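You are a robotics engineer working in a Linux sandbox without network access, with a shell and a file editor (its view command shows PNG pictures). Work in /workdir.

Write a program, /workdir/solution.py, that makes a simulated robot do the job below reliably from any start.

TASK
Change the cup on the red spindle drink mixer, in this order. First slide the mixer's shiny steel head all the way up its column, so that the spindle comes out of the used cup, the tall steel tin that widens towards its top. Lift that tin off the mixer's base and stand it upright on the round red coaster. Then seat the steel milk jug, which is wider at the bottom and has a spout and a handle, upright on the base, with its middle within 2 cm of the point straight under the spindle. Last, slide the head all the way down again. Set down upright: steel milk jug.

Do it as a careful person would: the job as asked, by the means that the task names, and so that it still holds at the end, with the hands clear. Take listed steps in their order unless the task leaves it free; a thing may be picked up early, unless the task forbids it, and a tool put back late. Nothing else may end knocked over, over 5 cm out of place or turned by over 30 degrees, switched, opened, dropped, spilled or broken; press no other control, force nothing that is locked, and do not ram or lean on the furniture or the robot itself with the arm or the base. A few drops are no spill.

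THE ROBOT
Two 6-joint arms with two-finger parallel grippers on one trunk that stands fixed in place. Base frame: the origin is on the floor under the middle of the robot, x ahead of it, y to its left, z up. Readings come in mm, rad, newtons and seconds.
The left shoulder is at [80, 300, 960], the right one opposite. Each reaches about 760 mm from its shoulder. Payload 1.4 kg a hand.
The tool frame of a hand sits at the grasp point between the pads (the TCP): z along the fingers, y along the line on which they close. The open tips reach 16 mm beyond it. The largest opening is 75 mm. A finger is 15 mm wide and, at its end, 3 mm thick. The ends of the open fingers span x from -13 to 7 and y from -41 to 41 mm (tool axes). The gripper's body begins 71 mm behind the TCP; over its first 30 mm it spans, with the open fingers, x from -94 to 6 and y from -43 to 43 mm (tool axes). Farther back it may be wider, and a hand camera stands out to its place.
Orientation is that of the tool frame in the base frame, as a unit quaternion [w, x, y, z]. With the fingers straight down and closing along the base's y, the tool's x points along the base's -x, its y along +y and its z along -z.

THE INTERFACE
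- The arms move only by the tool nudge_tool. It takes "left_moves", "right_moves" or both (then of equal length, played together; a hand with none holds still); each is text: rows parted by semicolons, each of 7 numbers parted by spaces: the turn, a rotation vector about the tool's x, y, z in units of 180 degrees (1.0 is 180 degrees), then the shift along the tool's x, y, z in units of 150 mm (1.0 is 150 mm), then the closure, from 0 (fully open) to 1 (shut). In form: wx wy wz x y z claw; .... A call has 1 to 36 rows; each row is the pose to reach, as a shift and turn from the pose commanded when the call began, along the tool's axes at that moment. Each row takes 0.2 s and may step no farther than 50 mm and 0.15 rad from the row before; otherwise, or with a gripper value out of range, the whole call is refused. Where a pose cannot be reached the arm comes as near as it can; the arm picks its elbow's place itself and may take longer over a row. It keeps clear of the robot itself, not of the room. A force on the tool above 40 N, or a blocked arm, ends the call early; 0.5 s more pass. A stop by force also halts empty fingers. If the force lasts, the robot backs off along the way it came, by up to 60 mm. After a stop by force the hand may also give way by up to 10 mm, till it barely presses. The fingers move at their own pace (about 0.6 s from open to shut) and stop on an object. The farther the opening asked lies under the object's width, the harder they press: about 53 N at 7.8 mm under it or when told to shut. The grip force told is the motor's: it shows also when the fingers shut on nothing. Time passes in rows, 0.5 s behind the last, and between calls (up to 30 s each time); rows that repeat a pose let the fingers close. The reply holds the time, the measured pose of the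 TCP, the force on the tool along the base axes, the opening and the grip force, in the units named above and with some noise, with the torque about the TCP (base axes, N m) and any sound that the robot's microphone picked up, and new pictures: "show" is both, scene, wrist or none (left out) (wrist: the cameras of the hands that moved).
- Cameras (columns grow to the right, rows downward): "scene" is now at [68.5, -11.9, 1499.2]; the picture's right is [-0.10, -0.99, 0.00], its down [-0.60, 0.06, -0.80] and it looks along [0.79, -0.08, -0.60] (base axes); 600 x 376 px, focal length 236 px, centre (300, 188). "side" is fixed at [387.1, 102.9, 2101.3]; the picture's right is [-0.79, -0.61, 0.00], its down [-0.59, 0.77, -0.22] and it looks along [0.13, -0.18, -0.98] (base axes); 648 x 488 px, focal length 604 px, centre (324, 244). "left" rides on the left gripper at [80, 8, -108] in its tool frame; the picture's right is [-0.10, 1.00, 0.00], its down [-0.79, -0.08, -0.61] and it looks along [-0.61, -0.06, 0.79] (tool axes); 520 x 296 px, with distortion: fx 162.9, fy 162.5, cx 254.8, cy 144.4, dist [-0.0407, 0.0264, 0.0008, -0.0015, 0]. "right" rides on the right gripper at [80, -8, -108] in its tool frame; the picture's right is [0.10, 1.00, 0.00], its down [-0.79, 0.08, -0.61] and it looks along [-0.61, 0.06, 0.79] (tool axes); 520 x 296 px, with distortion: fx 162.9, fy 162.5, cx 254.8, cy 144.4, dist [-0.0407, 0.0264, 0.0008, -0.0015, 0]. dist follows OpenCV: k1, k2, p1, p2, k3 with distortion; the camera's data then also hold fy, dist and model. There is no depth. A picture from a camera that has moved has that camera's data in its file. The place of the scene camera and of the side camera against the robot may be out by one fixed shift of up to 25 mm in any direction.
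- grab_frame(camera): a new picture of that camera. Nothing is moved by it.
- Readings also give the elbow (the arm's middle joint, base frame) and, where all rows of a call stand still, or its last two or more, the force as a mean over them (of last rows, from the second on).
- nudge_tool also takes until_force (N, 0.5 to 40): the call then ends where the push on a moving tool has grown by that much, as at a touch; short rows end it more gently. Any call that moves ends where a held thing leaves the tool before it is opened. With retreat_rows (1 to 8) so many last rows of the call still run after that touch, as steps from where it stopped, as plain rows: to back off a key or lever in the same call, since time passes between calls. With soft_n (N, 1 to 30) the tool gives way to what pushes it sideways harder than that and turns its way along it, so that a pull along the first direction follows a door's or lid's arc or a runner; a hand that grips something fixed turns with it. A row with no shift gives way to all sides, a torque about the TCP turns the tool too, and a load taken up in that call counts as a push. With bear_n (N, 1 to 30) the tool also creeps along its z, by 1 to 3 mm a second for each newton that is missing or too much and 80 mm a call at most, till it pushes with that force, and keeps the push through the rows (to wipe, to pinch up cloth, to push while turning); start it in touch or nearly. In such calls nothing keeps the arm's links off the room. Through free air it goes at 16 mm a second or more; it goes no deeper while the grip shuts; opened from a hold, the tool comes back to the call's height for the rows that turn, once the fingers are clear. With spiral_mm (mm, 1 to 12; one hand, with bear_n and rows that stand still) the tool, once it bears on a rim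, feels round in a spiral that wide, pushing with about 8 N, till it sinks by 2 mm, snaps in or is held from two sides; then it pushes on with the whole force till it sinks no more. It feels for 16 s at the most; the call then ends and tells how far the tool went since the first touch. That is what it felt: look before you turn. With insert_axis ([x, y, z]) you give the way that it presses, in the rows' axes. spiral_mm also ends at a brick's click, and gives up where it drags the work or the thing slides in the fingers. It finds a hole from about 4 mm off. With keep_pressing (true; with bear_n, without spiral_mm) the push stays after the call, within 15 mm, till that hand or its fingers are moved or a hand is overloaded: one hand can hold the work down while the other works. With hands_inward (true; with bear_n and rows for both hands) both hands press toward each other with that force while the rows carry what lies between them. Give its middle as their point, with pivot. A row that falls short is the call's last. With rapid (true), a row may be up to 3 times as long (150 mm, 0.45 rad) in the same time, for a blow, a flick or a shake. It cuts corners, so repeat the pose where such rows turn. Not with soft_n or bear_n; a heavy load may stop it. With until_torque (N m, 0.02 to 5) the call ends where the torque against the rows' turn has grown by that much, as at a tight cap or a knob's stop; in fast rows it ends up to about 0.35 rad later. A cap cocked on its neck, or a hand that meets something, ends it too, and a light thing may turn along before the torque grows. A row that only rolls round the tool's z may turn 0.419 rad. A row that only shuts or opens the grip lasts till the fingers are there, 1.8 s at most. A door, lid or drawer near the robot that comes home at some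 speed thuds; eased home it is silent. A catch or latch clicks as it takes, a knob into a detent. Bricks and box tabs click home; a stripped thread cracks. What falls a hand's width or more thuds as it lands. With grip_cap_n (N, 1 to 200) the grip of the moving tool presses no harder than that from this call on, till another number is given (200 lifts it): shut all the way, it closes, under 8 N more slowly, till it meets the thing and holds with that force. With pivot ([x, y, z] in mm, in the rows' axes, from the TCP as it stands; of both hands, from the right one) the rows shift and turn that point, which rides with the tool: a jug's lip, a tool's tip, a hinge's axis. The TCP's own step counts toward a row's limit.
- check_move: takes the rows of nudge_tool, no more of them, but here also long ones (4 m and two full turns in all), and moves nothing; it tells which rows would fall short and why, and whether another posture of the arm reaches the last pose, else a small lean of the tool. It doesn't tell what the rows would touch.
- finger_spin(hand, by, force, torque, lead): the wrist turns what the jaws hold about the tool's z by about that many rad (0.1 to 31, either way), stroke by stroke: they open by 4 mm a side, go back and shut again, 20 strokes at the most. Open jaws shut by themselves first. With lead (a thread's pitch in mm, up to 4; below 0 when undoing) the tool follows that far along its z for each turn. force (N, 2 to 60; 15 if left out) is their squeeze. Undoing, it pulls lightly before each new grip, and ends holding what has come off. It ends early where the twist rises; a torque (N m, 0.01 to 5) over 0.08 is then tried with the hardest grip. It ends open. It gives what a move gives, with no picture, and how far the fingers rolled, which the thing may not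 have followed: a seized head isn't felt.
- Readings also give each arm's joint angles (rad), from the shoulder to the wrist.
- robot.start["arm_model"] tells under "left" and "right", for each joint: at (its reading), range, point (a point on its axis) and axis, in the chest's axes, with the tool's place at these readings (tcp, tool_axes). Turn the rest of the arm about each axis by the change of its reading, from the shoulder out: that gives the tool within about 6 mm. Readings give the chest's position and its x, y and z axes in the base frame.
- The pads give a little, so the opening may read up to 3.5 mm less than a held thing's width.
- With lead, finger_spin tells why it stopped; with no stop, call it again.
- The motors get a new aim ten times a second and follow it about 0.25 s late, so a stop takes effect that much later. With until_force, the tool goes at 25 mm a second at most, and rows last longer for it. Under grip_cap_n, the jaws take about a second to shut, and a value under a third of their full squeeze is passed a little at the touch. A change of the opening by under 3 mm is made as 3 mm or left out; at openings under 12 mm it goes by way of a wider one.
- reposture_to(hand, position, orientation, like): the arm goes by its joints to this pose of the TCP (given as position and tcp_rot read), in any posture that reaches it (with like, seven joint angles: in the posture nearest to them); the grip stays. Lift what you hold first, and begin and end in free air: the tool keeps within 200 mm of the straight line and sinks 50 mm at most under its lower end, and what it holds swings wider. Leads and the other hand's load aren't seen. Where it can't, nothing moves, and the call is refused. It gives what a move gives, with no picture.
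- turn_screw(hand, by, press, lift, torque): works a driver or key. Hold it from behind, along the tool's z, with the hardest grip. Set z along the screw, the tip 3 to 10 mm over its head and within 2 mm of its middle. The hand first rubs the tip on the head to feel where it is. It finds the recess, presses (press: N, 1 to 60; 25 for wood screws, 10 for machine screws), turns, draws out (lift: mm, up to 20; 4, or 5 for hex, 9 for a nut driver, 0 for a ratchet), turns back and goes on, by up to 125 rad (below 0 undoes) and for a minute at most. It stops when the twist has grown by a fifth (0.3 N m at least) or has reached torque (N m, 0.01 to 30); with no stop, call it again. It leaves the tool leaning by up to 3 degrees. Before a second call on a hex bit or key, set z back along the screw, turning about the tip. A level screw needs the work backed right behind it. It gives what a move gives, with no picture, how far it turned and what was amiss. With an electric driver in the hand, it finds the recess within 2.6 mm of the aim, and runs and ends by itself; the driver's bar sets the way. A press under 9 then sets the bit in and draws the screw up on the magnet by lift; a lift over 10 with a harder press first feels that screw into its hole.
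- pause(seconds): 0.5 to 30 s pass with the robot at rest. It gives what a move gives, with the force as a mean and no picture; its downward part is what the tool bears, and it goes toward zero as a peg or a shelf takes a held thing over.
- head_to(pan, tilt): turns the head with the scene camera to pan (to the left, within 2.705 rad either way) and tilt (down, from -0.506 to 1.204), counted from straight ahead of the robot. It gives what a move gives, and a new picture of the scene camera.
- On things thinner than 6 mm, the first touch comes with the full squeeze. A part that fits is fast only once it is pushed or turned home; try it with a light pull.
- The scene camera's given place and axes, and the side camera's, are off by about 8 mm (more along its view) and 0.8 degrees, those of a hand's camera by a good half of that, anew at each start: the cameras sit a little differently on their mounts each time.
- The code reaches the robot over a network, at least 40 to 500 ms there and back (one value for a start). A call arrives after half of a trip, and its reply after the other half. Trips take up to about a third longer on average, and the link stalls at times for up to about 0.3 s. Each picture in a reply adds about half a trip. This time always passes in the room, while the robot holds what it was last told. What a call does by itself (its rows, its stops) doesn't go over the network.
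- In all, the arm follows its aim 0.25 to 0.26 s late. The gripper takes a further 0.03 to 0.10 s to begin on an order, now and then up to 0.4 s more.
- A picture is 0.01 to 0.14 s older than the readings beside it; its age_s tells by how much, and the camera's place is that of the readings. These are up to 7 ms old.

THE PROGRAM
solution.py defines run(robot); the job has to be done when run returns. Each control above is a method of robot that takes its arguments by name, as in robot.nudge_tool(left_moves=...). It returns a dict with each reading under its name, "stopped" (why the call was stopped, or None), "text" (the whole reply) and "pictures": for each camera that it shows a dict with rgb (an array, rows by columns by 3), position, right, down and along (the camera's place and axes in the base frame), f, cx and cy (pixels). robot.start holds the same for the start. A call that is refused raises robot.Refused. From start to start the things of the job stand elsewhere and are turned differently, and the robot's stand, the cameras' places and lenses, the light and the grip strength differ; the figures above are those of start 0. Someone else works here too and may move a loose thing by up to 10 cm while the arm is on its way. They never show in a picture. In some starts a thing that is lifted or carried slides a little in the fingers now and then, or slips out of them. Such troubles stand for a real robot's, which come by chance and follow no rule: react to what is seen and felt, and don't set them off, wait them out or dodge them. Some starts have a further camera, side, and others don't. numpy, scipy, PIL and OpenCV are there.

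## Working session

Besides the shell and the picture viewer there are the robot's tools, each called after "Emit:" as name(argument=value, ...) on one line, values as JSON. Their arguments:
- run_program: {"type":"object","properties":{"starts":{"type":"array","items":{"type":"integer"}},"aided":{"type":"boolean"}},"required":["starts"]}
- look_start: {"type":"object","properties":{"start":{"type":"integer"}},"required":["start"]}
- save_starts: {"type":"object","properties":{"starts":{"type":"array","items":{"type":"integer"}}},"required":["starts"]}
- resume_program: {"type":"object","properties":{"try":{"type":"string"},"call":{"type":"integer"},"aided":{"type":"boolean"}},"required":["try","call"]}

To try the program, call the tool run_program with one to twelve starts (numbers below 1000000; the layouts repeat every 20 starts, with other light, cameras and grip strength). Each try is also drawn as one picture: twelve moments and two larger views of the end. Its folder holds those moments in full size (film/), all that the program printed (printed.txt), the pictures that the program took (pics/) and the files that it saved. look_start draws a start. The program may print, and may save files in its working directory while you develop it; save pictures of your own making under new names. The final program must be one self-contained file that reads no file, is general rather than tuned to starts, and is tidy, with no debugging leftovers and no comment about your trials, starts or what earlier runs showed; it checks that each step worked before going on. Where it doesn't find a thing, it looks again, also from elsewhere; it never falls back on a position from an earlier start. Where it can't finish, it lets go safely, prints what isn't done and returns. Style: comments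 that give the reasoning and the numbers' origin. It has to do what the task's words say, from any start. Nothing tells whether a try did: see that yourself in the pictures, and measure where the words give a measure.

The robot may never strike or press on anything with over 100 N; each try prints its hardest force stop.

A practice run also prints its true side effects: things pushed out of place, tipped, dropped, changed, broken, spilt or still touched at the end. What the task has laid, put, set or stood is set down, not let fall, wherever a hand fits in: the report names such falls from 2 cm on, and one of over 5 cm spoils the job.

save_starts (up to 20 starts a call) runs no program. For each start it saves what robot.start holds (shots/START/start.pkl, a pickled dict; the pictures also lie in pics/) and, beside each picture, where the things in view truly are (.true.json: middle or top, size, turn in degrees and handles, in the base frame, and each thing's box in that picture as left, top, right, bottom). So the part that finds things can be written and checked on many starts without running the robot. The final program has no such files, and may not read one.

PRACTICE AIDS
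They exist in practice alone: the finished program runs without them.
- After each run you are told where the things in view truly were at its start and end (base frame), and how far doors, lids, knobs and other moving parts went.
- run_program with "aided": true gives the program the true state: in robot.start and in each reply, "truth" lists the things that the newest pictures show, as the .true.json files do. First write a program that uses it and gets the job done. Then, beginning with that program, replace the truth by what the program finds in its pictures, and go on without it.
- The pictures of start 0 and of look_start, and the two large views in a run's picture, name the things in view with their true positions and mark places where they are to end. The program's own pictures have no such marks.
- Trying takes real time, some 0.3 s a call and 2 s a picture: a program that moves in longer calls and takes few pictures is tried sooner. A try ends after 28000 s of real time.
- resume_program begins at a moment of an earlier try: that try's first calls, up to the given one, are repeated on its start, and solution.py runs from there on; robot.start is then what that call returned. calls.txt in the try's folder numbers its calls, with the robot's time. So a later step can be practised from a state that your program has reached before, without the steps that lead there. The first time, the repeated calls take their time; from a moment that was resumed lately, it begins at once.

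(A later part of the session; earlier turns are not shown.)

View /workdir/runs/035_start246/film.png

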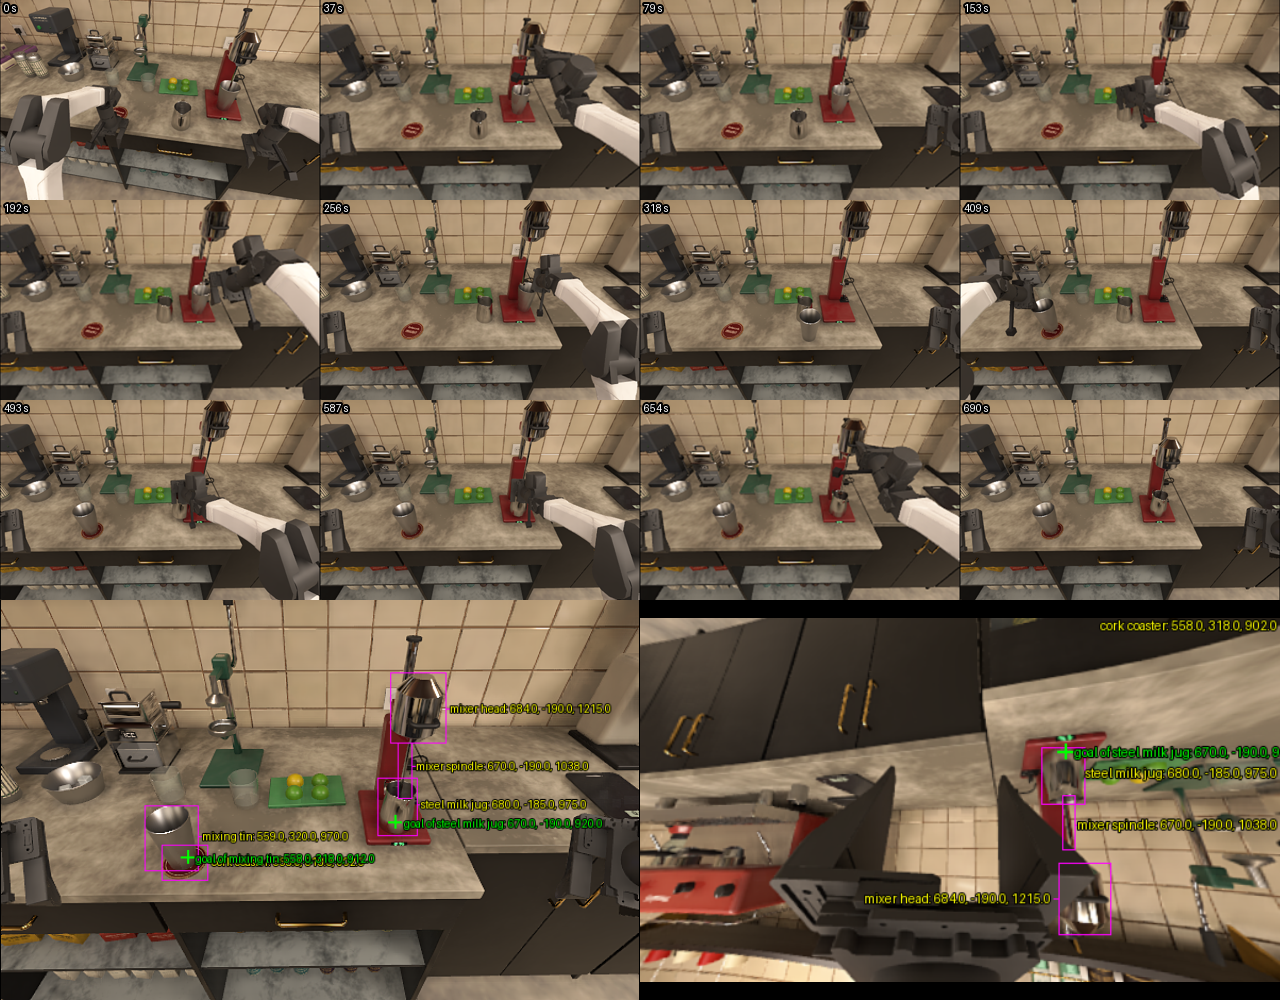

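```bash
cd /workdir; cmp solution.py dev/solution_run034.py && echo same; for p in 'has slid' 'left the tool|slipped out' "doesn't show|has been moved" "held up|didn't shut" "isn't under"; do echo "$p: $(grep -l -E "$p" runs/03[45]_*/printed.txt | sed 's/.*start//; s/\/.*//' | tr '\n' ' ')"; done; ls runs/035_start246/pics | tr '\n' ' ' | cut -c1-1500; echo
```

```text
same
has slid: 234 237 247 249 252 253 255 
left the tool|slipped out: 243 246 
doesn't show|has been moved: 237 240 241 243 245 246 248 249 254 
held up|didn't shut: 245 250 
isn't under: 246 
000_left.json 000_left.png 000_right.json 000_right.png 000_scene.json 000_scene.png 000_side.json 000_side.png 006_scene.json 006_scene.png 009_right.json 009_right.png 012_right.json 012_right.png 036_scene.json 036_scene.png 038_left.json 038_left.png 044_right.json 044_right.png 047_right.json 047_right.png 049_right.json 049_right.png 053_right.json 053_right.png 061_right.json 061_right.png 070_scene.json 070_scene.png 071_right.json 071_right.png 072_scene.json 072_scene.png 082_right.json 082_right.png 086_scene.json 086_scene.png 089_right.json 089_right.png 091_right.json 091_right.png 095_right.json 095_right.png 098_scene.json 098_scene.png 101_right.json 101_right.png 103_right.json 103_right.png 107_right.json 107_right.png 120_right.json 120_right.png 122_scene.json 122_scene.png 129_scene.json 129_scene.png 136_scene.json 136_scene.png 143_scene.json 143_scene.png 144_right.json 144_right.png 145_scene.json 145_scene.png 155_right.json 155_right.png 159_scene.json 159_scene.png 161_left.json 161_left.png 164_left.json 164_left.png 166_left.json 166_left.png 168_left.json 168_left.png 174_left.json 174_left.png 182_scene.json 182_scene.png 189_scene.json 189_scene.png 196_scene.json 196_scene.png 203_scene.json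 203_scene.png 204_left.json 204_left.png 205_scene.json 205_scene.png 214_left.json 214_left.png 217_scene.json 217_scene.png 219_right.json 219_right.png 221_right.json 221_right.png 224_right.json 224_right.png 227_right.json 227_right.png 230_right.js
```

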